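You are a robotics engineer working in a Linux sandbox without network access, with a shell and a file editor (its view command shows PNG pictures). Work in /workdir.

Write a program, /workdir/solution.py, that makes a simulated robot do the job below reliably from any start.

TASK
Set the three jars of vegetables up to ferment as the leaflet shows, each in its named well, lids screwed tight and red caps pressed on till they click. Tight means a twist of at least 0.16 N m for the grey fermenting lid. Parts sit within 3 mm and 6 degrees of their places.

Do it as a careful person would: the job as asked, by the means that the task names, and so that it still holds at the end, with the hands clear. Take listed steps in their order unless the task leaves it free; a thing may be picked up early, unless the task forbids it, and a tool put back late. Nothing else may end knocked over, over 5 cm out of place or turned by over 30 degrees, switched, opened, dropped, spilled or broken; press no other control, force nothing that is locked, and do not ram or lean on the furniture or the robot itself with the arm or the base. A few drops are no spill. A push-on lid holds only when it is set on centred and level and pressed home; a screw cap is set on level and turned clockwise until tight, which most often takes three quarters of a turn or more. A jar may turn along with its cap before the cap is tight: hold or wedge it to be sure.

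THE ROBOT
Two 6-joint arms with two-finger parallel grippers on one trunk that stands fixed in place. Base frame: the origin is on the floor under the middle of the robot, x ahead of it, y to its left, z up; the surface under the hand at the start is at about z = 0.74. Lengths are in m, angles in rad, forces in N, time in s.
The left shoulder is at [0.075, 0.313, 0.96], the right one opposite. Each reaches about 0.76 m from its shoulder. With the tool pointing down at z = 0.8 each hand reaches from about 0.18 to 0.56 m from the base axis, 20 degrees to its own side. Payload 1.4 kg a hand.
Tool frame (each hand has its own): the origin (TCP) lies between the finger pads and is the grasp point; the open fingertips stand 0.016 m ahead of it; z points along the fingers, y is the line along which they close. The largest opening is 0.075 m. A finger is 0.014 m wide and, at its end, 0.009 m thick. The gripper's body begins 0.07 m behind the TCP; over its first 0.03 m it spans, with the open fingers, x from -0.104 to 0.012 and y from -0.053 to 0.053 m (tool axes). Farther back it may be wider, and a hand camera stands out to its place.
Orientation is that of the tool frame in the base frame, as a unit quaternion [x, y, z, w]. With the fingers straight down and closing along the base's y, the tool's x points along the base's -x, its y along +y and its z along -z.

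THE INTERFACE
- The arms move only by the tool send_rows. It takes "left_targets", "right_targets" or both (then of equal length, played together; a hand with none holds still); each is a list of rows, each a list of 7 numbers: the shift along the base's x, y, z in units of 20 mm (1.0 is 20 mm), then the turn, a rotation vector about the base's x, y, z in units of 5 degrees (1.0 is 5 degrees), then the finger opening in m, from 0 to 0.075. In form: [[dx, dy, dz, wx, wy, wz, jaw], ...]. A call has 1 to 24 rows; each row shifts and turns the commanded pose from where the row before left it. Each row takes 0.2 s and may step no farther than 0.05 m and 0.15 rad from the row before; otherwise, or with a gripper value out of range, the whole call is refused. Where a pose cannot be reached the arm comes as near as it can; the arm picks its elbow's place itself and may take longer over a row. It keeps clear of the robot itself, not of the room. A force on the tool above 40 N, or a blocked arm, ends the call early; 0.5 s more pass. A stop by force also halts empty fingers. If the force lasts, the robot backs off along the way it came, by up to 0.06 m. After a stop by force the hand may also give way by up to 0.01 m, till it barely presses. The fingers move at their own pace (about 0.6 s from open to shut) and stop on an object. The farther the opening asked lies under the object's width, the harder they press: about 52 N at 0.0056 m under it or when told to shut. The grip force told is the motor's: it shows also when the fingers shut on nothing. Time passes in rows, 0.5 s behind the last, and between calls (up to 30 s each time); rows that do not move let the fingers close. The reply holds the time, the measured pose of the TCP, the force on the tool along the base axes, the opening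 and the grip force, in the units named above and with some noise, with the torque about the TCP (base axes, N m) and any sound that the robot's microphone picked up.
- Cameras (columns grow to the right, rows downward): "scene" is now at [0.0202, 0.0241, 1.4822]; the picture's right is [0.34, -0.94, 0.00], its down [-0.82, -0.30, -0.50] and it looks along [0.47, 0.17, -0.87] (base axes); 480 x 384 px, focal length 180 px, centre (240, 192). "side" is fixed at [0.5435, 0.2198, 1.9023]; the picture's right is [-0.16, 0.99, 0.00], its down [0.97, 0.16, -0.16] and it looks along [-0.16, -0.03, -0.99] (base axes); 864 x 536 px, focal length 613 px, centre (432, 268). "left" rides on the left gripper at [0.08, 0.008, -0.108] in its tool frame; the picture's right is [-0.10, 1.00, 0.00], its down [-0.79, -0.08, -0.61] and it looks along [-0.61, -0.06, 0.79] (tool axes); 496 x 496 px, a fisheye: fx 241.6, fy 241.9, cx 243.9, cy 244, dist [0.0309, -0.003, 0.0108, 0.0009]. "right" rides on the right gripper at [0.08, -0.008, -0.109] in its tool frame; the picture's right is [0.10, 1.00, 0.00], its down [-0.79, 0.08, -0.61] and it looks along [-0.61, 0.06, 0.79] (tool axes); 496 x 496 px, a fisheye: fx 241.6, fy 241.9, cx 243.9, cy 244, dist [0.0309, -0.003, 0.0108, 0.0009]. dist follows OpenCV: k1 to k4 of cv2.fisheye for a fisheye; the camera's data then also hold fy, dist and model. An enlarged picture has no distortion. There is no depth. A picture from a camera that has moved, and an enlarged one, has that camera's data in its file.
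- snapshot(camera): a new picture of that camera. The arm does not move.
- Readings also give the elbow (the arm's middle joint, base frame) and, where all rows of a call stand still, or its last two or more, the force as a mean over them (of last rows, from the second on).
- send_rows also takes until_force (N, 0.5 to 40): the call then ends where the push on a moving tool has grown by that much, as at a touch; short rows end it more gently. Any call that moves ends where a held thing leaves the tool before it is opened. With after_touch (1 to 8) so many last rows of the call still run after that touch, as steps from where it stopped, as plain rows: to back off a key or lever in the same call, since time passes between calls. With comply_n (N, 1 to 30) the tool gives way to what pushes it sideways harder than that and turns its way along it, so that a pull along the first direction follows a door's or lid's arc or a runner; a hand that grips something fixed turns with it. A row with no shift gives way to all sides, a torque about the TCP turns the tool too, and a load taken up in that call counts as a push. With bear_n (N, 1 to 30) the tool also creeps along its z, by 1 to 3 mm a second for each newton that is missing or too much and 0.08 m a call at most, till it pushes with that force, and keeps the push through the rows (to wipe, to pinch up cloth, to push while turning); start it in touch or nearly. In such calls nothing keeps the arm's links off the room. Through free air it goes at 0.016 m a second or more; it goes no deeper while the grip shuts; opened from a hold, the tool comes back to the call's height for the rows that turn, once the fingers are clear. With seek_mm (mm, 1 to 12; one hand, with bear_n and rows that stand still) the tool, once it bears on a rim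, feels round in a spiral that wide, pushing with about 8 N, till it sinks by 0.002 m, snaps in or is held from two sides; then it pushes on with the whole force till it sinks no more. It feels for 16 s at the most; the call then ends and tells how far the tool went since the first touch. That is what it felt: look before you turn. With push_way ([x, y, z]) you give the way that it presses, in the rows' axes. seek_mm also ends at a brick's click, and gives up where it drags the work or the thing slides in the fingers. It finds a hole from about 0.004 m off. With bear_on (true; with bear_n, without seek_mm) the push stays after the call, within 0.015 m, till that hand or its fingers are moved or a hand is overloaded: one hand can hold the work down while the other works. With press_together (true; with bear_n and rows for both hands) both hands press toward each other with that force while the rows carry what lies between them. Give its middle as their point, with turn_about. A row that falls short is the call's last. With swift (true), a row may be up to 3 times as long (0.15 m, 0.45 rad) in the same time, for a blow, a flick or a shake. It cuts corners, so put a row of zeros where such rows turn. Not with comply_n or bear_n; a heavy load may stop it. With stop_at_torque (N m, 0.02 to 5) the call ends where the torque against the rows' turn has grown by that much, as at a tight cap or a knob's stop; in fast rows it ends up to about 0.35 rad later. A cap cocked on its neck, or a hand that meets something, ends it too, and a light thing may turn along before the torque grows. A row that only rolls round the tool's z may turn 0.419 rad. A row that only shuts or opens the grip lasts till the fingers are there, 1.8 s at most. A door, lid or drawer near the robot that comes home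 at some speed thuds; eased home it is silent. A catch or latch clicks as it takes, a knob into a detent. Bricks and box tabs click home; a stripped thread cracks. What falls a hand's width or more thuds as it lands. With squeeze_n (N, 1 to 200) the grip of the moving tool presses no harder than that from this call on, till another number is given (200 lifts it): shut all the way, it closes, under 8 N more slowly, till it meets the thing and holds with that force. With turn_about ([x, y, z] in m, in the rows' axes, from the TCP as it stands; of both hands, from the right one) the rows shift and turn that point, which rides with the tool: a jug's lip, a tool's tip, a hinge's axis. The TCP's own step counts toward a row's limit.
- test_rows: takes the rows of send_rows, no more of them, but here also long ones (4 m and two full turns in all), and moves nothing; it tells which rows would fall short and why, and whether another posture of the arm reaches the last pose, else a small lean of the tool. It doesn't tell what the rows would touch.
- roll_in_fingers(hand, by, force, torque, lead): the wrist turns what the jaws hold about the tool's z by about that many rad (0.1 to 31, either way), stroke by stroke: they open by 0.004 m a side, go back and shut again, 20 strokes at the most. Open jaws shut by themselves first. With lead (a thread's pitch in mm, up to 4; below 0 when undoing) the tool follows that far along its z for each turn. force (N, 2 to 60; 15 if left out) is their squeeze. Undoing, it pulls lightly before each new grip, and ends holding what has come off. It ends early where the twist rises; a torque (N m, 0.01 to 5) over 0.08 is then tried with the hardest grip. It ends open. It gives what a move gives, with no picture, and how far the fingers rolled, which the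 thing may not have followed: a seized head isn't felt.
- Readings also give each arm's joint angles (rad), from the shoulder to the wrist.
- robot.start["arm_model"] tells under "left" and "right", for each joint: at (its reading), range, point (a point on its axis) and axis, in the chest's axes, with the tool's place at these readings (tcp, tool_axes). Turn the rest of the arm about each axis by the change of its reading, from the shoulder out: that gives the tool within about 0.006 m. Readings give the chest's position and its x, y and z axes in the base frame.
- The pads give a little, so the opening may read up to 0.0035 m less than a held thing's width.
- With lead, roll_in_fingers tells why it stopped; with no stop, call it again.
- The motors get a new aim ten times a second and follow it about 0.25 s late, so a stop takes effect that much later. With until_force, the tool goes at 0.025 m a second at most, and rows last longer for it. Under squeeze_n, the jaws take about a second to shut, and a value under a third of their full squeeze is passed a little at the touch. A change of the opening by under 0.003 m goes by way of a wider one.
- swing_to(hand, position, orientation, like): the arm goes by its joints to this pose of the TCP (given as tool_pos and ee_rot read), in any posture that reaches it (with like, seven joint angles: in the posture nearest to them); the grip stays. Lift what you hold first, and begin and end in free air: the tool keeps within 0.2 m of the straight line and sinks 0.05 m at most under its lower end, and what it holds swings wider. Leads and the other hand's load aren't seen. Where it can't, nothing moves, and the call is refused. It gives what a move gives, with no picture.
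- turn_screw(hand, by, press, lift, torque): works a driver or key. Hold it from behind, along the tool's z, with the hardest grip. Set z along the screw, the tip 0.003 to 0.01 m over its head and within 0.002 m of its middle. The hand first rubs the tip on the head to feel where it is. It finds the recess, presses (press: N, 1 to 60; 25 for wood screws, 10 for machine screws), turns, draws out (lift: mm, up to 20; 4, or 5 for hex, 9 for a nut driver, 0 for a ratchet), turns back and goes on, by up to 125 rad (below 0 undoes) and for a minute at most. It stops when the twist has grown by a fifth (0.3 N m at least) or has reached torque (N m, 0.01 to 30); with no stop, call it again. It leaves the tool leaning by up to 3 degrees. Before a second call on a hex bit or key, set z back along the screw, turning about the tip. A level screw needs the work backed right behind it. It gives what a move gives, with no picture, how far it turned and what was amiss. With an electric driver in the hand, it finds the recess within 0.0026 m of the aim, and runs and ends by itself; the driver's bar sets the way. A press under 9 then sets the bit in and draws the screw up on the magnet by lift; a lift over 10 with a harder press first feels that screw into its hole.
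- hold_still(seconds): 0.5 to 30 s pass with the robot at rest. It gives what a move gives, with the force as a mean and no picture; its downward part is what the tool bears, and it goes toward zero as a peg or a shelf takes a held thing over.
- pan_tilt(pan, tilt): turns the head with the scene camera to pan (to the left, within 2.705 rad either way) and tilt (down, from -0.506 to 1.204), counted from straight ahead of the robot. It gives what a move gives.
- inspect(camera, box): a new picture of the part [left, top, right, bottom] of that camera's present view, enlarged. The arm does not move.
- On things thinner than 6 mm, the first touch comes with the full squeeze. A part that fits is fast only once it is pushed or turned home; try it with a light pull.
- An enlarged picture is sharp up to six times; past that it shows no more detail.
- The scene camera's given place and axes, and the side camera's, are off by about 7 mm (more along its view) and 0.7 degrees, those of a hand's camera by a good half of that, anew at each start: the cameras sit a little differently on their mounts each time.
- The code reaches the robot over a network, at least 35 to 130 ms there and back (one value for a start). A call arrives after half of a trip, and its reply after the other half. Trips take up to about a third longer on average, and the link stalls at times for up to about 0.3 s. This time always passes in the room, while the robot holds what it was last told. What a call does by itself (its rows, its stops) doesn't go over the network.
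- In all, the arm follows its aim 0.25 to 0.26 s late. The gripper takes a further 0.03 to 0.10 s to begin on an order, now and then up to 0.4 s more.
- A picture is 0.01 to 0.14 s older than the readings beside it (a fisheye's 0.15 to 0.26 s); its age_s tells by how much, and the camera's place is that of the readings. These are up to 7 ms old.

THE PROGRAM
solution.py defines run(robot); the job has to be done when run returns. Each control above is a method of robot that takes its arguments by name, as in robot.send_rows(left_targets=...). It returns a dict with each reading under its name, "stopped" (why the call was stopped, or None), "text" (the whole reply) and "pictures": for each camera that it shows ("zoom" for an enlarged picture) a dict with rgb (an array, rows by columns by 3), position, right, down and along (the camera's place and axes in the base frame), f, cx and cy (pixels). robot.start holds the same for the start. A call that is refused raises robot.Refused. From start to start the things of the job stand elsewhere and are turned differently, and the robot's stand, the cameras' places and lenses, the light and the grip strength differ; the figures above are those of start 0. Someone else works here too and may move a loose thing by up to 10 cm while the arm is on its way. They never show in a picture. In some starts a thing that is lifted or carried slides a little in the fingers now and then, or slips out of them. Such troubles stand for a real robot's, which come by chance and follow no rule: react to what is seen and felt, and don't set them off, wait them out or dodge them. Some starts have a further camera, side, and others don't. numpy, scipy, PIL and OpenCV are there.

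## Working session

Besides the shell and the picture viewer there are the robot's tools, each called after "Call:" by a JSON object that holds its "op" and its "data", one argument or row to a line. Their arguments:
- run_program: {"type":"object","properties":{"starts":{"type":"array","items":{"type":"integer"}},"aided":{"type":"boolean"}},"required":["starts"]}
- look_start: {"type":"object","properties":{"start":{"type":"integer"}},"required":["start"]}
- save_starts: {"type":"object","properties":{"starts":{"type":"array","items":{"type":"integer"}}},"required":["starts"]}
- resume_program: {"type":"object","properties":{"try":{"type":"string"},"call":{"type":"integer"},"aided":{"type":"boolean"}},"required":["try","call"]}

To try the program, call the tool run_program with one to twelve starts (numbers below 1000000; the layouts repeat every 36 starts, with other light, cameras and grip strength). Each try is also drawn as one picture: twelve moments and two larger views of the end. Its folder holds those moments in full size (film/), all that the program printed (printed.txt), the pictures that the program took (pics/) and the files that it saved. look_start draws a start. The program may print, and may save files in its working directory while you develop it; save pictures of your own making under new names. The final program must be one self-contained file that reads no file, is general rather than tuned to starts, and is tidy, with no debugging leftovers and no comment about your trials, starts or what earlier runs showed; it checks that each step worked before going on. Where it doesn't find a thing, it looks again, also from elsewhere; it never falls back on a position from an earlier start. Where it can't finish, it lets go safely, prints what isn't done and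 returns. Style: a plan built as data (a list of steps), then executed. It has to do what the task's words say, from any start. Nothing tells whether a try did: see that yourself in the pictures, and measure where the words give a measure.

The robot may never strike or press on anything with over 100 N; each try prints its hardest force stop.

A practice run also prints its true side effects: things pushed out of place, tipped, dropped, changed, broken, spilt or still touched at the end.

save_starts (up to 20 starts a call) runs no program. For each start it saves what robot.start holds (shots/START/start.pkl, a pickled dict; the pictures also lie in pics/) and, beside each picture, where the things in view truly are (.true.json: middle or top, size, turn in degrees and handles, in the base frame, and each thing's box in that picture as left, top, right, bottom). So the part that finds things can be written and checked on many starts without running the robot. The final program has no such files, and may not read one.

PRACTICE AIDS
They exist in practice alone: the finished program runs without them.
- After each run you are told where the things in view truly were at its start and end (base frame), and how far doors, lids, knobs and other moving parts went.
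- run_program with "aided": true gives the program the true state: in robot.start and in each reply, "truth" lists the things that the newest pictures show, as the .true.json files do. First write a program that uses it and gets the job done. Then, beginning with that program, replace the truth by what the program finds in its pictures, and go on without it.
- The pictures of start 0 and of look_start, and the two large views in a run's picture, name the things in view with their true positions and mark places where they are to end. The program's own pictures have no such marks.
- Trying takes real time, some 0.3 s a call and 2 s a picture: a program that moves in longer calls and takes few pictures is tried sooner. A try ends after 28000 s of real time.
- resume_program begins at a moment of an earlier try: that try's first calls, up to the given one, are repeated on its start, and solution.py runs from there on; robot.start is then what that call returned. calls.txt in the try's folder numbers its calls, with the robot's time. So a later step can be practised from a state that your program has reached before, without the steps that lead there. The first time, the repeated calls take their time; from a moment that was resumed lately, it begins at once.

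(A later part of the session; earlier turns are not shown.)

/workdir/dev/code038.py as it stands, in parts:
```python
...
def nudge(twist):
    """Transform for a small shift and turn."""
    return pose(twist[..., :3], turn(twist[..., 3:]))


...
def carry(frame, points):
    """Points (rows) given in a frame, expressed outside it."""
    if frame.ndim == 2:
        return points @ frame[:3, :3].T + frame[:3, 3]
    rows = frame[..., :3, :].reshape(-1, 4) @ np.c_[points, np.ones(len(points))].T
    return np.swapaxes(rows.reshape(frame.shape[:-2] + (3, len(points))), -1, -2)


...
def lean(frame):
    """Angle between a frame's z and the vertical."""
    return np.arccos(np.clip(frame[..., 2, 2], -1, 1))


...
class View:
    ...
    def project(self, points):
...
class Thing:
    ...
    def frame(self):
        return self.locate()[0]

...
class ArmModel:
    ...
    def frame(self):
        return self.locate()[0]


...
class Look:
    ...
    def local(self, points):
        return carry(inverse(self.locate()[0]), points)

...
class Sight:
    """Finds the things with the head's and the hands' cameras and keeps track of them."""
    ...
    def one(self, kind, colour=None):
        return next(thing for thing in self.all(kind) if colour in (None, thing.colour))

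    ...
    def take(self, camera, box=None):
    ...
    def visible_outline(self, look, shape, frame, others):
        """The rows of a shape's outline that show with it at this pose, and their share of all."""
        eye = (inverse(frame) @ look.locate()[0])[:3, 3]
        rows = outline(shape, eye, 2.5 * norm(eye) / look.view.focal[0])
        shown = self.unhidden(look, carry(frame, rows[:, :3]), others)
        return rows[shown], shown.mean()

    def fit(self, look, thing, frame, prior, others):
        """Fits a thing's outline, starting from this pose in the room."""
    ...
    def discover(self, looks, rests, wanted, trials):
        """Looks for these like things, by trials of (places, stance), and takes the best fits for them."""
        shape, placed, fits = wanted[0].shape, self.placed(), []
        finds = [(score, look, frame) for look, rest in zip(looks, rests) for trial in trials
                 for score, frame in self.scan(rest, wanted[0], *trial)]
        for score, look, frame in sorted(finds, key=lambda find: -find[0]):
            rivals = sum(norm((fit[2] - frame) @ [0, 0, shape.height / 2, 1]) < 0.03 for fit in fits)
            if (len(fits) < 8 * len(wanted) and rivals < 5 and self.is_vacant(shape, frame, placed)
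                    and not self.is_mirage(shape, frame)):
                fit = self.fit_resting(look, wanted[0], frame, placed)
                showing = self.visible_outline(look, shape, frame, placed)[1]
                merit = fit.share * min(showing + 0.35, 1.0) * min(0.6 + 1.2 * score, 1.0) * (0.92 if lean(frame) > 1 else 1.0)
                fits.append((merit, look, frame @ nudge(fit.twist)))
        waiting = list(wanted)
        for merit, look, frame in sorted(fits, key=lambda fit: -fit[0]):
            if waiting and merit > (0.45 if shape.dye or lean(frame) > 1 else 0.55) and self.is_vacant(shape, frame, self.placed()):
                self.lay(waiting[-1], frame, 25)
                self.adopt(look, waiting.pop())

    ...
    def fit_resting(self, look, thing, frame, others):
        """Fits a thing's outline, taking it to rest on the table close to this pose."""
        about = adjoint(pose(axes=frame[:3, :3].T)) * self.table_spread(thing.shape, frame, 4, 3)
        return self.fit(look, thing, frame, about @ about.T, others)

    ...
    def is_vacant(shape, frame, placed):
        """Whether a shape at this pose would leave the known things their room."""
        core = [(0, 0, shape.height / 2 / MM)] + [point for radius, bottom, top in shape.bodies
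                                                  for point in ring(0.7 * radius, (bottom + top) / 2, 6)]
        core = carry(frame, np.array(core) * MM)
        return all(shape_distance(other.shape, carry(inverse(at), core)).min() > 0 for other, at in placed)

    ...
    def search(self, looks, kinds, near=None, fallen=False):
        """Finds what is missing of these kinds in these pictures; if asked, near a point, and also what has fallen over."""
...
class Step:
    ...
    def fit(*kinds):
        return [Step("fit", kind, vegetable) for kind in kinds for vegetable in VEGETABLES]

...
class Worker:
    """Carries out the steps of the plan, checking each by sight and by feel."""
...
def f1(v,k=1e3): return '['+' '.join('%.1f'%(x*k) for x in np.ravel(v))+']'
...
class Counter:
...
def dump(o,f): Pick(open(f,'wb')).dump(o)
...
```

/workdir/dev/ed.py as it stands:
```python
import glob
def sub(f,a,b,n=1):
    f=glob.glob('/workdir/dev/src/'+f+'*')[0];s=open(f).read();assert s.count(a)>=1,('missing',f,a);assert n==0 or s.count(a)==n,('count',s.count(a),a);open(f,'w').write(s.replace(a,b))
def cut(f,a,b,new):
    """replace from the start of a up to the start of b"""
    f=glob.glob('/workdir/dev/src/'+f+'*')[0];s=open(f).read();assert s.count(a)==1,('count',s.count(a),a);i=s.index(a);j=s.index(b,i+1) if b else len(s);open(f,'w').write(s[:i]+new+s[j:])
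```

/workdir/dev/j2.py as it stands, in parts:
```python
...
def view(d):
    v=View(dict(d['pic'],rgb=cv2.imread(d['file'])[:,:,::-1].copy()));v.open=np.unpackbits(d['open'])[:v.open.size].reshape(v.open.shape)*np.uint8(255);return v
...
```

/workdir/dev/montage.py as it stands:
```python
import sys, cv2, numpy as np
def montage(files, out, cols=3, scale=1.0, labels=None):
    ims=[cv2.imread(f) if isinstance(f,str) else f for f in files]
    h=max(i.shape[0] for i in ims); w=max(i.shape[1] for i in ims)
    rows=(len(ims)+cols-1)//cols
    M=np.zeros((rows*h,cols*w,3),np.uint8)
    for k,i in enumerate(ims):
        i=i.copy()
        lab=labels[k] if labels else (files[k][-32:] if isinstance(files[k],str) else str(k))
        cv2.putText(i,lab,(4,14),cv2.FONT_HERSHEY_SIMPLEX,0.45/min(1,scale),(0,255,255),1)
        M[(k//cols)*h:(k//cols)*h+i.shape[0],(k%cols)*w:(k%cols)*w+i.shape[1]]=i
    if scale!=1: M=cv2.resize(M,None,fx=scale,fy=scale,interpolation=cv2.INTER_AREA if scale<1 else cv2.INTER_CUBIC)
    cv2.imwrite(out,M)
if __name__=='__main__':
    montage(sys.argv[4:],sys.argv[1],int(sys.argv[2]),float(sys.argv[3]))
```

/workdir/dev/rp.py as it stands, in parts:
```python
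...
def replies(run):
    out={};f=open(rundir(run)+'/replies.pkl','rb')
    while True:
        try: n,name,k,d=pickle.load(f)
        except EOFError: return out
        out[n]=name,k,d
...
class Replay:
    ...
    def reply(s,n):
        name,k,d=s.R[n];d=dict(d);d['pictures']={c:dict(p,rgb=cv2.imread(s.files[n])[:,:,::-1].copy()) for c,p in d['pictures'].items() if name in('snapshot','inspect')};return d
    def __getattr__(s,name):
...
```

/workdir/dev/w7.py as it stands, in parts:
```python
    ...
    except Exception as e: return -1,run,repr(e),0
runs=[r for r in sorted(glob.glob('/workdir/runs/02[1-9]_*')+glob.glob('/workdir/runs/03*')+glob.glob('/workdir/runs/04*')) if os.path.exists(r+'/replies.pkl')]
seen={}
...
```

```bash
cd /workdir/dev && cat > w11.py <<'E'
import rp
from rp import *
run=sys.argv[1] if len(sys.argv)>1 else '038_start45'
rp.LOG=open(os.devnull,'w')
R=Replay(run);n=next(n for n in R.R if R.R[n][0]=='snapshot')
R.n=n-1;W=Worker(Counter(R,n-1));S=W.sight;S.take('scene');whole=S.take('scene',[0,0,1,1])
of=Sight.fit_resting
def fr(s,look,thing,frame,others):
    f=of(s,look,thing,frame,others)
    g=frame@nudge(f.twist)
    print(f1(frame[:2,3]),round(np.degrees(np.arctan2(frame[1,0],frame[0,0])),1),'->',f1(g[:2,3]),round(np.degrees(np.arctan2(g[1,0],g[0,0])),1),round(f.share,2),round(f.likeness,2),len(f.points))
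    return f
Sight.fit_resting=fr
osc=Sight.scan
allf=[]
def sc(s,*a):
    r=osc(s,*a);allf.extend(r);return r
Sight.scan=sc
S.search([whole],['leaflet'])
for s_,g in sorted(allf,key=lambda x:-x[0])[:20]: print(round(s_,3),f1(g[:2,3]),round(np.degrees(np.arctan2(g[1,0],g[0,0])),1))
t=S.one('leaflet');print(t.frame.round(3))
img=whole.view.image.astype(np.uint8)[:,:,::-1].copy()
rows=S.visible_outline(whole,t.shape,t.frame,[])[0]
for p in whole.view.project(whole.local(carry(t.frame,rows[:,:3]))): cv2.circle(img,tuple(int(x) for x in p),1,(0,0,255),-1)
cv2.imwrite('/tmp/lf.png',img);print(img.shape, S.table.round(3))
E
sed -i '1i import sys' w11.py; python w11.py 038_start45; grep -i "leaflet" /workdir/runs/038_start45/*.txt | head
```

```text
[676.7 109.2] 0.0 -> [678.3 112.3] 0.8 0.57 0.5 48
[676.7 109.2] 2.9 -> [678.3 112.2] 0.9 0.59 0.49 48
[676.7 117.2] -2.9 -> [676.1 114.9] -2.4 0.63 0.6 48
[676.7 101.2] 5.7 -> [675.6 102.2] 3.7 0.54 0.61 48
[676.7 117.2] -5.7 -> [675.7 116.4] -0.8 0.64 0.5 48
[668.7 -34.8] -2.9 -> [669.4 -36.5] -0.9 0.64 0.46 48
[676.7 133.2] -11.5 -> [678.1 132.4] -8.9 0.5 0.69 48
[684.7 85.2] 11.5 -> [686.0 85.5] 10.6 0.47 0.63 48
0.704 [676.7 109.2] 0.0
0.681 [676.7 109.2] 2.9
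0.651 [676.7 117.2] -2.9
0.635 [676.7 101.2] 5.7
0.572 [676.7 117.2] -5.7
0.547 [684.7 93.2] 8.6
0.513 [676.7 125.2] -8.6
0.451 [668.7 -34.8] -2.9
0.448 [676.7 133.2] -11.5
0.441 [684.7 85.2] 11.5
0.43 [668.7 -162.8] -2.9
0.416 [668.7 -34.8] -5.7
0.405 [668.7 29.2] -2.9
0.399 [668.7 -42.8] 0.0
0.398 [668.7 173.2] 0.0
0.397 [660.7 -154.8] -5.7
0.392 [676.7 53.2] 2.9
0.389 [676.7 165.2] 2.9
0.389 [660.7 -162.8] 0.0
0.383 [668.7 -90.8] -2.9
[[ 1.     0.021  0.     0.669]
 [-0.021  1.     0.001 -0.036]
 [-0.    -0.001  1.     0.74 ]
 [ 0.     0.     0.     1.   ]]
(384, 480, 3) [[ 0.337 -0.499]
 [ 0.887 -0.489]
 [ 0.867  0.681]
 [ 0.317  0.671]]
/workdir/runs/038_start45/log.txt:  FOUND leaflet [668.9 -36.0 872.5] lean 0 [0.0 0.0 1.0] share 0.65 None
```

View /tmp/lf.png

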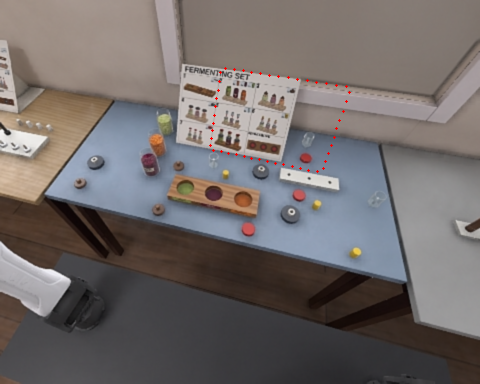

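```bash
cd /workdir/dev && cat > w12.py <<'E'
import rp
from rp import *
from multiprocessing import Pool
def one(run):
    try:
        rp.LOG=open(os.devnull,'w')
        R=Replay(run);n=next(n for n in R.R if R.R[n][0]=='snapshot')
        if R.R[n][2]['pictures'].keys()!={'scene'} or R.R[n+1][0]!='inspect': return None
        R.n=n-1;W=Worker(Counter(R,n-1));S=W.sight;S.take('scene');whole=S.take('scene',[0,0,1,1]);out={}
        for k in S.FURNITURE:
            finds=[];osc=Sight.scan
            def sc(s,*a):
                r=osc(s,*a);finds.extend(r);return r
            Sight.scan=sc
            placed=S.placed()
            S.search([whole],[k]);Sight.scan=osc
            t=S.one(k);c=[]
            for score,frame in sorted(finds,key=lambda f:-f[0]):
                if len(c)<24 and sum(norm(x[3]-frame[:2,3])<0.03 for x in c)<4 and S.is_vacant(t.shape,frame,placed):
                    kn=t.known;t.known=False
                    f=S.fit_resting(whole,t,frame,placed);t.known=kn;g=frame@nudge(f.twist)
                    c.append((score,f.share,f.likeness,g[:2,3],np.arctan2(g[1,0],g[0,0]),S.visible_outline(whole,t.shape,frame,placed)[1]))
            out[k]=(t.frame if t.known else None,c)
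        return int(run.split('start')[1])%36,run.split('/')[-1],out
    except Exception as e: print(run,repr(e));return None
runs=[r for r in sorted(glob.glob('/workdir/runs/02[1-9]_*')+glob.glob('/workdir/runs/03*')+glob.glob('/workdir/runs/04*')) if os.path.exists(r+'/replies.pkl')]
seen={}
for r in runs: seen[r.split('start')[1]]=r
res=sorted((x for x in Pool(2).map(one,list(seen.values())) if x),key=lambda x:x[:2])
pickle.dump(res,open('/tmp/furn.pkl','wb'))
for lay,run,out in res:
    s=f'{lay:2d} {run:14s}'
    for k in out:
        fr,c=out[k]
        if not c: s+=' | none';continue
        b=c[0];near=[x for x in c if norm(x[3]-b[3])<0.04];far=[x for x in c if norm(x[3]-b[3])>=0.04]
        s+=f' | {k[:2]} {b[3][0]*1000:4.0f},{b[3][1]*1000:4.0f} sc {b[0]:.2f}/{max([x[0] for x in far]+[0]):.2f} sh {max(x[1] for x in near):.2f}/{max([x[1] for x in far]+[0]):.2f}'+(' DIFF' if fr is None or norm(fr[:2,3]-b[3])>0.04 else '')
    print(s)
E
nproc; time python w12.py
```

```text
2
/workdir/runs/021_start3 AssertionError((0, 189))
/workdir/runs/023_start6 AssertionError((0, 195))
/workdir/runs/021_start7 AssertionError((0, 195))
 0 026_start36    | le  591, 250 sc 0.77/0.41 sh 0.98/0.70 | st  338, 227 sc 0.80/0.46 sh 0.91/0.69 | ra  533, -99 sc 0.83/0.49 sh 0.97/0.83
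 1 029_start1     | le  601, 252 sc 0.78/0.30 sh 0.98/0.64 | st  370, 259 sc 0.78/0.46 sh 0.97/0.64 | ra  524, -57 sc 0.82/0.46 sh 1.00/0.72
 2 029_start2     | le  542, 197 sc 0.77/0.37 sh 0.85/0.56 | st  319, 187 sc 0.73/0.44 sh 0.94/0.64 | ra  482,-107 sc 0.80/0.49 sh 0.92/0.67
 3 026_start39    | le  564, 152 sc 0.77/0.41 sh 0.99/0.71 | st  327, 130 sc 0.85/0.55 sh 0.90/0.65 | ra  493,-189 sc 0.77/0.44 sh 0.94/0.79
 4 030_start112   | le  579, 167 sc 0.74/0.38 sh 0.93/0.69 | st  357, 164 sc 0.78/0.52 sh 0.94/0.68 | ra  515,-143 sc 0.80/0.49 sh 1.00/0.65
 4 037_start4     | le  612, 151 sc 0.74/0.36 sh 1.00/0.72 | st  383, 153 sc 0.76/0.57 sh 0.97/0.71 | ra  540,-158 sc 0.84/0.58 sh 1.00/0.69
 5 029_start5     | le  547, 221 sc 0.79/0.37 sh 0.98/0.66 | st  358, 196 sc 0.76/0.48 sh 0.95/0.62 | ra  471,-114 sc 0.82/0.53 sh 1.00/0.66
 5 030_start149   | le  541, 216 sc 0.79/0.38 sh 1.00/0.63 | st  353, 191 sc 0.80/0.48 sh 0.99/0.67 | ra  468,-118 sc 0.78/0.47 sh 0.78/0.60
 6 030_start186   | le  650, 222 sc 0.81/0.36 sh 1.00/0.71 | st  444, 201 sc 0.83/0.57 sh 0.99/0.64 | ra  584, -89 sc 0.83/0.48 sh 1.00/0.87
 6 030_start222   | le  632, 216 sc 0.74/0.41 sh 0.93/0.71 | st  431, 194 sc 0.85/0.53 sh 0.91/0.70 | ra  573, -95 sc 0.79/0.47 sh 0.97/0.59
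 7 030_start43    | le  650, 109 sc 0.75/0.41 sh 0.77/0.62 | st  421, 111 sc 0.77/0.55 sh 0.91/0.70 | ra  583,-202 sc 0.79/0.55 sh 0.97/0.67
 7 030_start79    | le  650, 112 sc 0.81/0.43 sh 1.00/0.71 | st  422, 111 sc 0.84/0.57 sh 0.97/0.70 | ra  588,-199 sc 0.82/0.51 sh 0.92/0.81
 8 037_start8     | le  535, 170 sc 0.74/0.43 sh 1.00/0.72 | st  306, 150 sc 0.83/0.55 sh 0.97/0.72 | ra  474,-152 sc 0.80/0.56 sh 1.00/0.74
 9 038_start117   | le  692, 119 sc 0.75/0.47 sh 0.75/0.58 | st  482, 114 sc 0.79/0.45 sh 0.89/0.68 | ra  634,-190 sc 0.80/0.50 sh 0.95/0.85
 9 038_start153   | le  689, 108 sc 0.85/0.47 sh 1.00/0.68 | st  475, 112 sc 0.80/0.50 sh 0.95/0.66 | ra  621,-200 sc 0.83/0.52 sh 1.00/0.78
 9 038_start45    | le  679, 112 sc 0.70/0.45 sh 0.63/0.64 DIFF | st  471, 107 sc 0.84/0.47 sh 0.90/0.68 | ra  617,-198 sc 0.71/0.44 sh 0.91/0.77
 9 038_start81    | le  699, 111 sc 0.76/0.40 sh 0.78/0.65 | st  480, 109 sc 0.75/0.49 sh 0.94/0.68 | ra  635,-208 sc 0.77/0.52 sh 0.92/0.80
 9 038_start9     | le  709, 108 sc 0.75/0.40 sh 0.81/0.57 | st  492, 112 sc 0.76/0.45 sh 0.97/0.63 | ra  641,-202 sc 0.83/0.53 sh 1.00/0.86
10 030_start10    | le  546,  93 sc 0.85/0.40 sh 1.00/0.64 | st  311,  66 sc 0.82/0.55 sh 0.97/0.63 | ra  476,-236 sc 0.83/0.63 sh 0.96/0.81
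10 030_start46    | le  547,  87 sc 0.76/0.41 sh 1.00/0.66 | st  312,  61 sc 0.82/0.53 sh 0.99/0.71 | ra  474,-240 sc 0.78/0.54 sh 0.92/0.73
11 026_start11    | le  606, 224 sc 0.74/0.37 sh 0.97/0.66 | st  395, 228 sc 0.76/0.50 sh 0.90/0.61 | ra  537, -87 sc 0.81/0.58 sh 1.00/0.72
12 032_start12    | le  647,  93 sc 0.84/0.43 sh 1.00/0.64 | st  401, 176 sc 0.85/0.58 sh 0.97/0.72 | ra  584,-152 sc 0.81/0.50 sh 0.81/0.64
12 033_start48    | le  636, 103 sc 0.78/0.43 sh 0.92/0.65 | st  392, 187 sc 0.77/0.54 sh 0.96/0.72 | ra  575,-142 sc 0.82/0.50 sh 1.00/0.75
13 037_start13    | le  635, 204 sc 0.73/0.30 sh 0.90/0.59 | st  407, 210 sc 0.74/0.53 sh 0.97/0.69 | ra  573,-106 sc 0.72/0.60 sh 0.96/0.74
14 026_start14    | le  611, 168 sc 0.77/0.40 sh 0.94/0.75 | st  387, 154 sc 0.82/0.55 sh 0.99/0.74 | ra  541,-141 sc 0.72/0.49 sh 0.77/0.78
15 032_start15    | le  659, 262 sc 0.80/0.37 sh 1.00/0.70 | st  427, 252 sc 0.78/0.54 sh 0.96/0.69 | ra  587, -46 sc 0.78/0.57 sh 1.00/0.81
15 033_start51    | le  691, 267 sc 0.73/0.44 sh 0.84/0.67 | st  438, 266 sc 0.76/0.54 sh 0.85/0.62 | ra  596, -42 sc 0.76/0.54 sh 0.97/0.60
16 037_start16    | le  655, 216 sc 0.80/0.37 sh 1.00/0.67 | st  438, 224 sc 0.82/0.53 sh 0.95/0.63 | ra  583, -94 sc 0.79/0.47 sh 0.80/0.82
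17 026_start17    | le  666, 264 sc 0.75/0.43 sh 0.85/0.59 | st  406, 316 sc 0.80/0.46 sh 0.93/0.72 | ra  597, -30 sc 0.73/0.49 sh 0.88/0.88
18 031_start18    | le  587, 207 sc 0.79/0.34 sh 0.98/0.66 | st  385, 199 sc 0.83/0.52 sh 0.99/0.70 | ra  523,-104 sc 0.82/0.54 sh 1.00/0.65
19 032_start19    | le  591, 247 sc 0.78/0.37 sh 1.00/0.57 | st  348, 251 sc 0.78/0.47 sh 0.97/0.70 | ra  534,-103 sc 0.78/0.47 sh 1.00/0.82
19 033_start55    | le  588, 253 sc 0.81/0.39 sh 0.88/0.58 | st  345, 259 sc 0.81/0.51 sh 0.99/0.67 | ra  527, -98 sc 0.73/0.49 sh 0.96/0.79
20 032_start20    | le  589, 254 sc 0.65/0.33 sh 0.79/0.63 | st  376, 257 sc 0.75/0.50 sh 0.65/0.47 | ra  517, -62 sc 0.80/0.55 sh 0.90/0.64
21 032_start21    | le  651, 237 sc 0.75/0.42 sh 0.89/0.59 | st  449, 262 sc 0.77/0.45 sh 0.92/0.61 | ra  595, -51 sc 0.77/0.48 sh 0.96/0.73
22 038_start130   | le  639, 128 sc 0.83/0.47 sh 1.00/0.66 | st  375, 177 sc 0.80/0.47 sh 0.99/0.58 | ra  586,-197 sc 0.78/0.49 sh 1.00/0.66
22 038_start166   | le  634, 129 sc 0.76/0.47 sh 0.87/0.62 | st  364, 172 sc 0.78/0.52 sh 0.94/0.58 | ra  586,-204 sc 0.76/0.47 sh 0.84/0.81
22 038_start22    | le  640, 117 sc 0.84/0.45 sh 1.00/0.69 | st  375, 166 sc 0.81/0.52 sh 0.97/0.68 | ra  591,-207 sc 0.83/0.51 sh 1.00/0.64
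22 038_start58    | le  630, 137 sc 0.83/0.47 sh 1.00/0.66 | st  366, 183 sc 0.80/0.52 sh 0.96/0.56 | ra  583,-189 sc 0.75/0.42 sh 0.96/0.59
22 038_start94    | le  625, 119 sc 0.84/0.46 sh 1.00/0.69 | st  362, 167 sc 0.78/0.49 sh 0.97/0.68 | ra  574,-205 sc 0.82/0.56 sh 1.00/0.63
23 031_start23    | le  620, 241 sc 0.81/0.33 sh 0.98/0.61 | st  343, 269 sc 0.83/0.53 sh 0.97/0.61 | ra  546, -63 sc 0.74/0.53 sh 0.95/0.88
24 031_start24    | le  685, 122 sc 0.65/0.39 sh 0.86/0.63 | st  430,  91 sc 0.77/0.52 sh 0.90/0.70 | ra  600,-188 sc 0.74/0.45 sh 0.96/0.81
25 032_start25    | le  601, 307 sc 0.79/0.33 sh 0.83/0.60 | st  346, 311 sc 0.76/0.51 sh 0.88/0.69 | ra  536,   8 sc 0.66/0.43 sh 1.00/0.63
25 033_start61    | le  589, 295 sc 0.81/0.35 sh 0.90/0.63 | st  337, 303 sc 0.79/0.50 sh 0.94/0.65 | ra  521,  -1 sc 0.71/0.46 sh 0.88/0.60
26 034_start26    | le  643,  18 sc 0.82/0.45 sh 1.00/0.67 | st  420,  66 sc 0.80/0.51 sh 0.97/0.72 | ra  577,-245 sc 0.79/0.50 sh 1.00/0.92
27 034_start27    | le  576, 102 sc 0.78/0.43 sh 1.00/0.72 | st  371, 113 sc 0.77/0.58 sh 0.99/0.75 | ra  530,-195 sc 0.80/0.59 sh 1.00/0.70
28 034_start28    | le  615, 245 sc 0.74/0.30 sh 0.88/0.64 | st  414, 216 sc 0.81/0.55 sh 0.95/0.67 | ra  572, -90 sc 0.84/0.53 sh 0.89/0.79
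29 034_start29    | le  560, 174 sc 0.69/0.37 sh 0.84/0.62 | st  296, 199 sc 0.74/0.51 sh 0.96/0.67 | ra  480,-181 sc 0.78/0.55 sh 0.96/0.64
30 034_start30    | le  601, 189 sc 0.80/0.36 sh 0.98/0.68 | st  359, 179 sc 0.80/0.53 sh 0.97/0.70 | ra  537,-129 sc 0.79/0.49 sh 0.94/0.61
31 034_start31    | le  604,  82 sc 0.83/0.45 sh 1.00/0.66 | st  373, 107 sc 0.82/0.54 sh 0.89/0.71 | ra  531,-203 sc 0.74/0.43 sh 0.91/0.64
32 034_start32    | le  600,  63 sc 0.81/0.44 sh 1.00/0.72 | st  348,  16 sc 0.83/0.53 sh 0.94/0.71 | ra  531,-246 sc 0.76/0.49 sh 0.91/0.83
33 034_start33    | le  603,  97 sc 0.80/0.45 sh 1.00/0.68 | st  374,  98 sc 0.76/0.52 sh 0.90/0.71 | ra  533,-197 sc 0.83/0.53 sh 1.00/0.71
34 034_start34    | le  611, 216 sc 0.83/0.35 sh 0.94/0.71 | st  405, 218 sc 0.83/0.47 sh 0.93/0.69 | ra  564, -88 sc 0.85/0.52 sh 1.00/0.65
35 034_start35    | le  690, 209 sc 0.77/0.37 sh 0.87/0.68 | st  498, 269 sc 0.82/0.47 sh 0.88/0.67 | ra  606,-100 sc 0.80/0.49 sh 1.00/0.72
real	1m10.613s
user	2m15.356s
sys	0m1.943s
```

```bash
cd /workdir/dev && cat > /tmp/e.py <<'E'
from ed import *
sub('40','''                merit = fit.share * min(showing + 0.35, 1.0) * min(0.6 + 1.2 * score, 1.0) * (0.92 if lean(frame) > 1 else 1.0)
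''','''                support = 3 * score ** 2 if shape.prism else min(0.6 + 1.2 * score, 1.0)
                merit = fit.share * min(showing + 0.35, 1.0) * support * (0.92 if lean(frame) > 1 else 1.0)
''')
E
PYTHONPATH=.:$PYTHONPATH python /tmp/e.py; python w12.py | grep -c DIFF; python w11.py 038_start45 | tail -6; ls /workdir/runs/034_start26; cat sm.py tw.py | head -60
```

```text
0
 [-0.    -0.001  1.     0.74 ]
 [ 0.     0.     0.     1.   ]]
(384, 480, 3) [[ 0.337 -0.499]
 [ 0.887 -0.489]
 [ 0.867  0.681]
 [ 0.317  0.671]]
calls.txt
ck_0000.pkl
ck_0013.pkl
ck_0042.pkl
ck_0067.pkl
ck_0091.pkl
ck_0114.pkl
ck_0140.pkl
ck_0174.pkl
ck_0225.pkl
ck_0277.pkl
ck_0332.pkl
ck_0384.pkl
ck_0408.pkl
ck_0435.pkl
ck_0462.pkl
ck_0487.pkl
ck_0519.pkl
ck_0562.pkl
ck_0588.pkl
ck_0617.pkl
ck_0627.pkl
film
film.png
log.txt
ov
pics
printed.txt
replies.pkl
solution.py
start.pkl
import sys,glob,re
for d in sorted(glob.glob(f'/workdir/runs/{sys.argv[1]}_start*'),key=lambda d:int(d.split('start')[1])):
    print('==',d.split('/')[-1]);step=''
    for l in open(d+'/log.txt'):
        l=l.rstrip()
        if l.startswith('STEP'): step=re.sub(r' for the| cpu.*','',l[5:])
        elif l.startswith('TROUBLE'): print('  ',step,'|',l[8:200])
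        elif l.startswith('  LOSE') or 'SURVEY' in l and '[]' not in l: print('     ',l.strip())
        elif 'TEXT' in l and 'snap' not in l: print('     ',l.strip()[:160])
        elif l.startswith('PICK') and 'spot None' not in l and '-r' in sys.argv: print('     relay',l[5:120])
        elif l.startswith('END'):
            o=[]
            for p in l[4:].split(' | '):
                m=re.search(r'(\w+) est\[(\S+) (\S+) (\S+)\](?: true\[(\S+) (\S+) (\S+)\] t(\d+))?',p)
                if m:
                    e=(float(m[2])**2+float(m[3])**2)**.5;t=m[5] and (float(m[5])**2+float(m[6])**2)**.5
                    if e>2.0 or abs(float(m[4]))>1.5 or t and (t>2.3 or int(m[8])>2): o.append(m[0])
            if o: print('   END',l.split()[1],' | '.join(o))
        elif l.startswith(('UNDONE','Traceback','WALL')): print('  ',l[:200])
import glob,re,sys,numpy as np
for d in sorted(g for a in sys.argv[1:] for g in glob.glob(f'/workdir/runs/{a}_start*')):
    o=[];cur=None
    for l in open(d+'/log.txt'):
        if l.startswith('STEP'):
            cur=([],[]) if l.startswith('STEP lid') else None
            if cur: o.append(cur)
        m=re.search(r'Tz (\S+) w \S+ p(14|30)',l)
        if cur and m: cur[m[2]=='30'].append(float(m[1]))
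    print(d[-11:],' | '.join('%.2f: '%np.median(a or [0])+' '.join('%.0f'%(x*100) for x in b[-5:]) for a,b in o if a or b))
```

```bash
cd /workdir/dev && cat src/70_job.py | sed -n 1,330p
```

```text
# ---------------------------------------------------------------------------- the job

@dataclass
class Step:
    """One entry of the plan: a method of the Worker, and for "fit" the part and its jar."""
    action: str
    kind: str = ""
    vegetable: str = ""
    tries: int = 0
    done: bool = False

    def __str__(self):
        return f"{self.kind} for the {self.vegetable}" if self.kind else self.action.replace("_", " ")


def make_plan():
    """The leaflet's steps in its order, each for the three jars."""
    def fit(*kinds):
        return [Step("fit", kind, vegetable) for kind in kinds for vegetable in VEGETABLES]

    return [Step("look_round"), Step("make_room"), *fit("jar", "weight", "lid"),
            Step("make_room"), *fit("airlock", "float", "cap"), Step("look_round")]


def fills_grip(arm):
    return abs(arm.opening - arm.part.width + 0.001) < 0.004


def is_tight(twists):
    return any(sum(twist > share * TIGHT_TWIST for twist in twists) >= count for share, count in ((1.6, 1), (1.0, 2), (0.87, 4)))


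def seat_on(thing, base):
    """Where a thing's foot is in the frame of its base."""
    return (inverse(base.frame) @ thing.frame)[:3, 3]


def is_inside(thing, base):
    """Whether a part has passed the mouth of its base."""
    foot = seat_on(thing, base)
    return norm(foot[:2]) < 0.006 and foot[2] < PARTS[thing.kind].mouth - 0.0045


def in_grip(arm, height):
    """A point of the held part's axis, in the tool's frame."""
    return carry(inverse(arm.frame) @ arm.held.frame, height * UP)


def tilt_of(arm):
    """How the hand leans when the part that it holds is upright."""
    axis = (inverse(arm.frame) @ arm.held.frame)[:3, 2]
    return np.array([np.arctan2(-axis[0], -axis[2])])


def release_height(arm):
    """How low the held part's foot is to go on its base; round a float, the fingertips must stay over the rim."""
    if arm.held.kind != "float":
        return arm.part.release
    tips = carry(inverse(arm.held.frame) @ arm.frame, np.array([[0.007, 0, 0.016], [-0.007, 0, 0.016]]))
    return np.clip(arm.part.mouth + 0.004 - tips[:, 2].min(), arm.part.release, arm.part.mouth - 0.008)


def holding_for(arm, base, grasp):
    """A function that gives the tool pose which has the held part's foot so high on base()."""
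    def tool(height):
        seat = inverse(arm.frame) @ arm.held.frame
        mismatch = (grasp @ seat)[:2, :2]
        twirl = np.arctan2(mismatch[1, 0] - mismatch[0, 1], np.trace(mismatch))
        return base() @ pose(height * UP) @ spin(twirl) @ inverse(seat)
    return tool


class Worker:
    """Carries out the steps of the plan, checking each by sight and by feel."""

    MOST_TRIES = 8

    def __init__(self, robot):
        self.robot, belief = robot, Belief()
        self.arms = {side: Arm(robot, belief, side) for side in ARM_FOOT}
        self.sight = Sight(robot, belief, self.arms)
        self.planner = Planner(self.sight)
        self.trouble, self.last_aim, self.last_base = None, None, None
        self.fumbles, self.combings, self.excused, self.combed_for = 0, 0, set(), set()

    # ---- getting about

    @staticmethod
    def park_joints(arm):
        way = np.sign(ARM_FOOT[arm.side][1])
        return solve_joints(arm.side, pose([0.1, 0.62 * way, 1.02], pointing(1.45 * way, 0.25)))

    def park(self, arm):
        if not arm.parked:
            goal = self.park_joints(arm)
            arm.travel([goal] if self.sight.table is None else self.planner.route(arm, goal, np.inf))
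            arm.parked = True

    def go_over(self, arm, aim, thing=None):
        """Takes a hand to the pose aim(), pausing higher up for a look while its place is vague."""
        for other in self.arms.values():
            if other is not arm:
                self.park(other)
        self.last_aim = arm.side, aim()
        for height in (0.1, 0.05):
            if thing and arm.doubt(arm.joints_for(aim()), thing) > 0.006:
                inward = unit((ARM_FOOT[arm.side] - aim()[:3, 3]) * [1, 1, 0])
                stops = arm.joints_for(pose(height * UP + np.arange(0, 0.2, 0.02)[:, None] * inward) @ aim())
                stops = stops[joint_room(stops) > 0.05]
                if len(stops):
                    gaps = self.planner.gaps(arm, stops, WIDE_OPEN, self.planner.obstacles())
                    arm.travel(self.planner.route(arm, stops[gaps.clip(None, 0.015).argmax()]))
                    self.sight.glance(arm.side)
        arm.travel(self.planner.route(arm, arm.joints_for(aim())))

    # ---- looking

    def lost(self):
        return {thing for thing in self.sight.things if thing.kind in PARTS and not thing.known}

    def look_at(self, point, arms):
        """Looks the table over round a point, with the handiest of these hands."""
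        arm, tool = self.planner.viewpoint(point, arms)
        if arm:
            arm.jaw = WIDE_OPEN
            self.go_over(arm, lambda: tool)
            self.sight.comb(arm.side, point)

    def take_bearings(self, arm):
        """Has a hand that is new to the work look down on a crowded spot, to learn how the arm truly stands."""
        if arm.side not in self.sight.aimed:
            spots = np.array([thing.middle for thing, _ in self.sight.placed() if thing.kind not in ("rack", "leaflet")])
            crowds = (norm(spots[:, None] - spots, axis=2) < 0.15).sum(1)
            away = norm((spots - ARM_FOOT[arm.side])[:, :2], axis=1)
            self.look_at(spots[(crowds - 60 * (away - 0.5).clip(0)).argmax()], [arm])

    def look_round(self, step=None):
        """Looks the table over with the head's camera and, for what that does not show, with the hands'."""
        for arm in self.arms.values():
            self.park(arm)
        if self.sight.table is None or not self.sight.one("well").known:
            self.robot.pan_tilt(pan=0.25 + 0.1 * np.sin(2.0 * step.tries - 2.0) if step else 0.25, tilt=0.9)
            self.robot.hold_still(seconds=0.5)
        self.sight.survey()
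        if self.lost() - self.combed_for:
            self.combed_for, self.combings = self.lost(), self.combings + 1
            last_seen = max((thing.last_seen for thing in self.lost()), key=norm)
            middles = self.sight.cells(2, 5).mean(1) if self.combings % 2 else self.sight.cells(3, 4).mean(1)
            for middle in sorted(middles, key=lambda middle: norm(middle - last_seen)):
                if self.lost():
                    self.look_at(middle, self.arms.values())
            self.combed_for = self.lost()

    def check_loose(self, arm, thing):
        """Makes sure from where the hand hovers that a thing and its neighbours are there, and measures it closely."""
        before = thing.middle
        look, verdicts = self.sight.glance(arm.side)
        said = self.sight.peer(arm.side, [thing])[thing], verdicts.get(thing)
        missed = said[0] is False or said == (None, False)
        if (missed or thing.strayed or thing.match < 0.7 or lean(thing.frame) > 1) and self.sight.rests_otherwise(arm.side, thing):
            raise Moved(f"the {thing.kind} does not rest as it seemed to")
        if missed:
            mirage = thing.shape, thing.frame
            self.sight.lose(thing)
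            self.sight.search([look], [thing.kind], before, fallen=True)
            self.sight.mirages += [mirage] * (not thing.known)
            raise (Moved if thing.known else Trouble)(f"the {thing.kind} is not where it was")
        gone = {other for other, there in verdicts.items() if there is False and other.is_loose()} - self.excused - {thing}
        if gone:
            self.excused |= gone
            raise Trouble(f"one {gone.pop().kind} is not where it was")
        if norm(thing.middle - before) > 0.012:
            raise Moved(f"the {thing.kind} has shifted")

    def check_base(self, arm, base):
        """Makes sure that what the held part goes onto is there, and measures both closely."""
        verdicts = self.sight.glance(arm.side)[1]
        closely = self.sight.peer(arm.side, [base, arm.held])
        if closely[base] is False and not verdicts.get(self.sight.one("stand") if base.kind == "well" else base):
            if base.kind == "airlock":
                self.sight.lose(base)
            raise Trouble(f"the {base.kind} is not where it was")
        if closely[arm.held] is False and not verdicts.get(arm.held) or not fills_grip(arm):
            raise (Moved if self.find_load(arm) else Trouble)(f"the {arm.held.kind} has slid in the fingers")

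    def find_load(self, arm):
        """Looks how a part hangs in the fingers after it has slid or turned there; tells whether it was seen."""
        thing = arm.held
        if not fills_grip(arm):
            arm.part = replace(arm.part, width=arm.opening + 0.001)
        self.sight.belief.loosen(thing.part, 2.5 * thing.play)
        self.sight.peer(arm.side, [thing], margin=0.03)
        seen = self.sight.peer(arm.side, [thing])[thing]
        if not seen:
            self.sight.belief.loosen(thing.part, thing.play, keep=0.0)
        return seen

    def lift(self, arm):
        """Lifts the held part clear; tells whether it still fills the grip as it did."""
        arm.rise(0.025)
        steady = fills_grip(arm)
        if not steady:
            self.find_load(arm)
        return steady

    def check_seat(self, arm, thing, base, strict):
        """Looks whether a part that was let go sits in its place."""
        part = PARTS[thing.kind]
        seen = self.sight.peer(arm.side, [thing], [base])[thing]
        for height in (part.seat, part.mouth - 0.012, part.mouth):
            if not seen:
                thing.put(base, pose(height * UP), spreads(2, 3, 3), spreads(2, 3, 4))
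                seen = self.sight.glance(arm.side)[1].get(thing)
        if not seen:
            self.leave_on(thing, base, part.seat)
        if seen is False and thing.kind in ("airlock", "float", "cap"):
            self.sight.lose(thing)
            raise Trouble(f"the {thing.kind} is not on the {base.kind}")
        seat = inverse(base.frame) @ thing.frame
        aside, over = norm(carry(seat, thing.shape.height / 2 * UP)[:2]), seat[2, 3] - part.seat
        amiss = over > 0.008 or strict and (over > 0.0025 or lean(seat) > 4.5 * DEG or aside > 0.0024 and not part.press)
        thing.home = not amiss or thing.kind == "float" and seat[2, 3] < part.release
        if amiss:
            raise Moved(f"the {thing.kind} sits {aside / MM:.1f} mm aside, {over / MM:.1f} mm high and leans {lean(seat) / DEG:.0f} degrees")

    # ---- taking and leaving

    def reach_for(self, move):
        """Brings the hand to its grasp on a thing, looking on the way."""
        arm, thing, part = move.arm, move.thing, move.part
        opening = part.opening if thing.is_loose() else min(part.width + part.wider + 0.004, WIDE_OPEN)

        def grasp(height=0.0):
            return part.backed(thing.frame @ move.grasp, height)

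        self.take_bearings(arm)
        arm.jaw = opening
        self.go_over(arm, lambda: grasp(part.hover), thing)
        if thing.is_loose():
            self.check_loose(arm, thing)
        else:
            self.sight.glance(arm.side)
        arm.settle(grasp(part.hover), GRASP_POINT, 3 * MM)
        arm.glide(grasp(0.002))
        if self.sight.peer(arm.side, [thing])[thing] is False and thing.is_loose() and lean(thing.frame) < 1:
            self.sight.lose(thing)
            raise Trouble(f"the {thing.kind} is not at the fingertips")
        arm.settle(grasp(), GRASP_POINT, 1.3 * MM)

    def pick(self, move):
        self.reach_for(move)
        self.take_up(move.arm, move.thing, move.part)
        self.fumbles = 0

    def drag(self, move):
        """Presses lightly on a thing, draws it along the table and looks where it has got to."""
        arm, thing = move.arm, move.thing
        self.reach_for(move)
        way = pose((move.place - thing.frame)[:3, 3])
        path = arm.paced(arm.line_to(way @ arm.frame), 0.006)
        arm.bear(DRAG_PRESS, arm.joints)
        arm.drive(path, False, DRAG_PRESS)
        arm.bear(0.0, path[-1])
        self.sight.lay(thing, way @ thing.frame, 10)
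        thing.strayed = True
        arm.rise(move.part.hover)
        with contextlib.suppress(Moved):
            self.check_loose(arm, thing)

    def relocate(self, move):
        """Brings a thing to another place on the table."""
        if move.part.drags:
            self.drag(move)
        elif move.part.low:
            self.put_down(self.hand_over(move))
        elif move.place is None:
            self.pick(move)
            self.put_down(move.arm)
        else:
            self.pick(move)
            self.set_on_table(move.arm, move.place)

    @staticmethod
    def take_up(arm, thing, part):
        """Shuts the fingers on a thing, which squares it up between the pads."""
        arm.part = part
        arm.grip(0.0)
        if not fills_grip(arm):
            raise Hindered(f"the fingers shut to {arm.opening:.4f} m on the {thing.kind}")
        seat = inverse(arm.frame) @ thing.frame
        axis = seat[:3, 2]
        square = turn(unit(np.cross(axis, axis * [1, 0, 1])) * np.arcsin(abs(axis[1]))) @ seat[:3, :3]
        point = carry(seat, part.grasp * UP) * [1, 0, 1]
        thing.put(arm, pose(point, square) @ pose(-part.grasp * UP),
                  np.array([1.0 * MM, 0.4 * MM, 1.0 * MM, 0.6 * DEG, 0.6 * DEG, 0.6 * DEG]),
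                  np.array([5 * MM, 0.3 * MM, 5 * MM, 0.5 * DEG, 8 * DEG, 0.5 * DEG]), point)
        arm.held = thing

    @staticmethod
    def let_go(arm, wider):
        arm.held = None
        arm.grip(min(arm.part.width + wider, WIDE_OPEN))

    def leave_on(self, thing, base, height):
        """Takes a part to rest on its base, which may have shifted under it."""
        if base.kind == "jar":
            self.sight.belief.loosen(base.part, spreads(1.2 if thing.kind == "lid" else 0.4, 0, 0))
        thing.put(base, pose(height * UP), spreads(*PARTS[thing.kind].play), spreads(2, 4, 3))

    def set_on_table(self, arm, place):
        thing = arm.held
        self.lift(arm)
        seated = holding_for(arm, lambda: place, self.planner.grasps(arm, thing, place, arm.part, tilt_of(arm))[1][0])
        self.go_over(arm, lambda: raised(seated(0.0), 0.02))
        self.sight.glance(arm.side)
        if self.sight.peer(arm.side, [thing])[thing] is False or not fills_grip(arm):
            self.find_load(arm)
        arm.glide(raised(seated(0.0), 0.004))
        arm.settle(raised(seated(0.0), 0.004), in_grip(arm, 0), 3 * MM)
        for _ in range(3):
            over = (thing.frame - place)[2, 3]
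            if over > 0.0005 and arm.felt()[0][2] < 6:
                arm.shift(-(over + 0.001) * UP, in_grip(arm, 0), free=False)
        self.sight.lay(thing, pose((thing.frame - place)[:3, 3] * [1, 1, 0]) @ place, 2)
        self.let_go(arm, 0.02)
        arm.rise(arm.part.hover)
        if self.sight.peer(arm.side, [thing])[thing] is False:
            self.sight.lose(thing)
            raise Trouble(f"the {thing.kind} does not stay where it was set")
```

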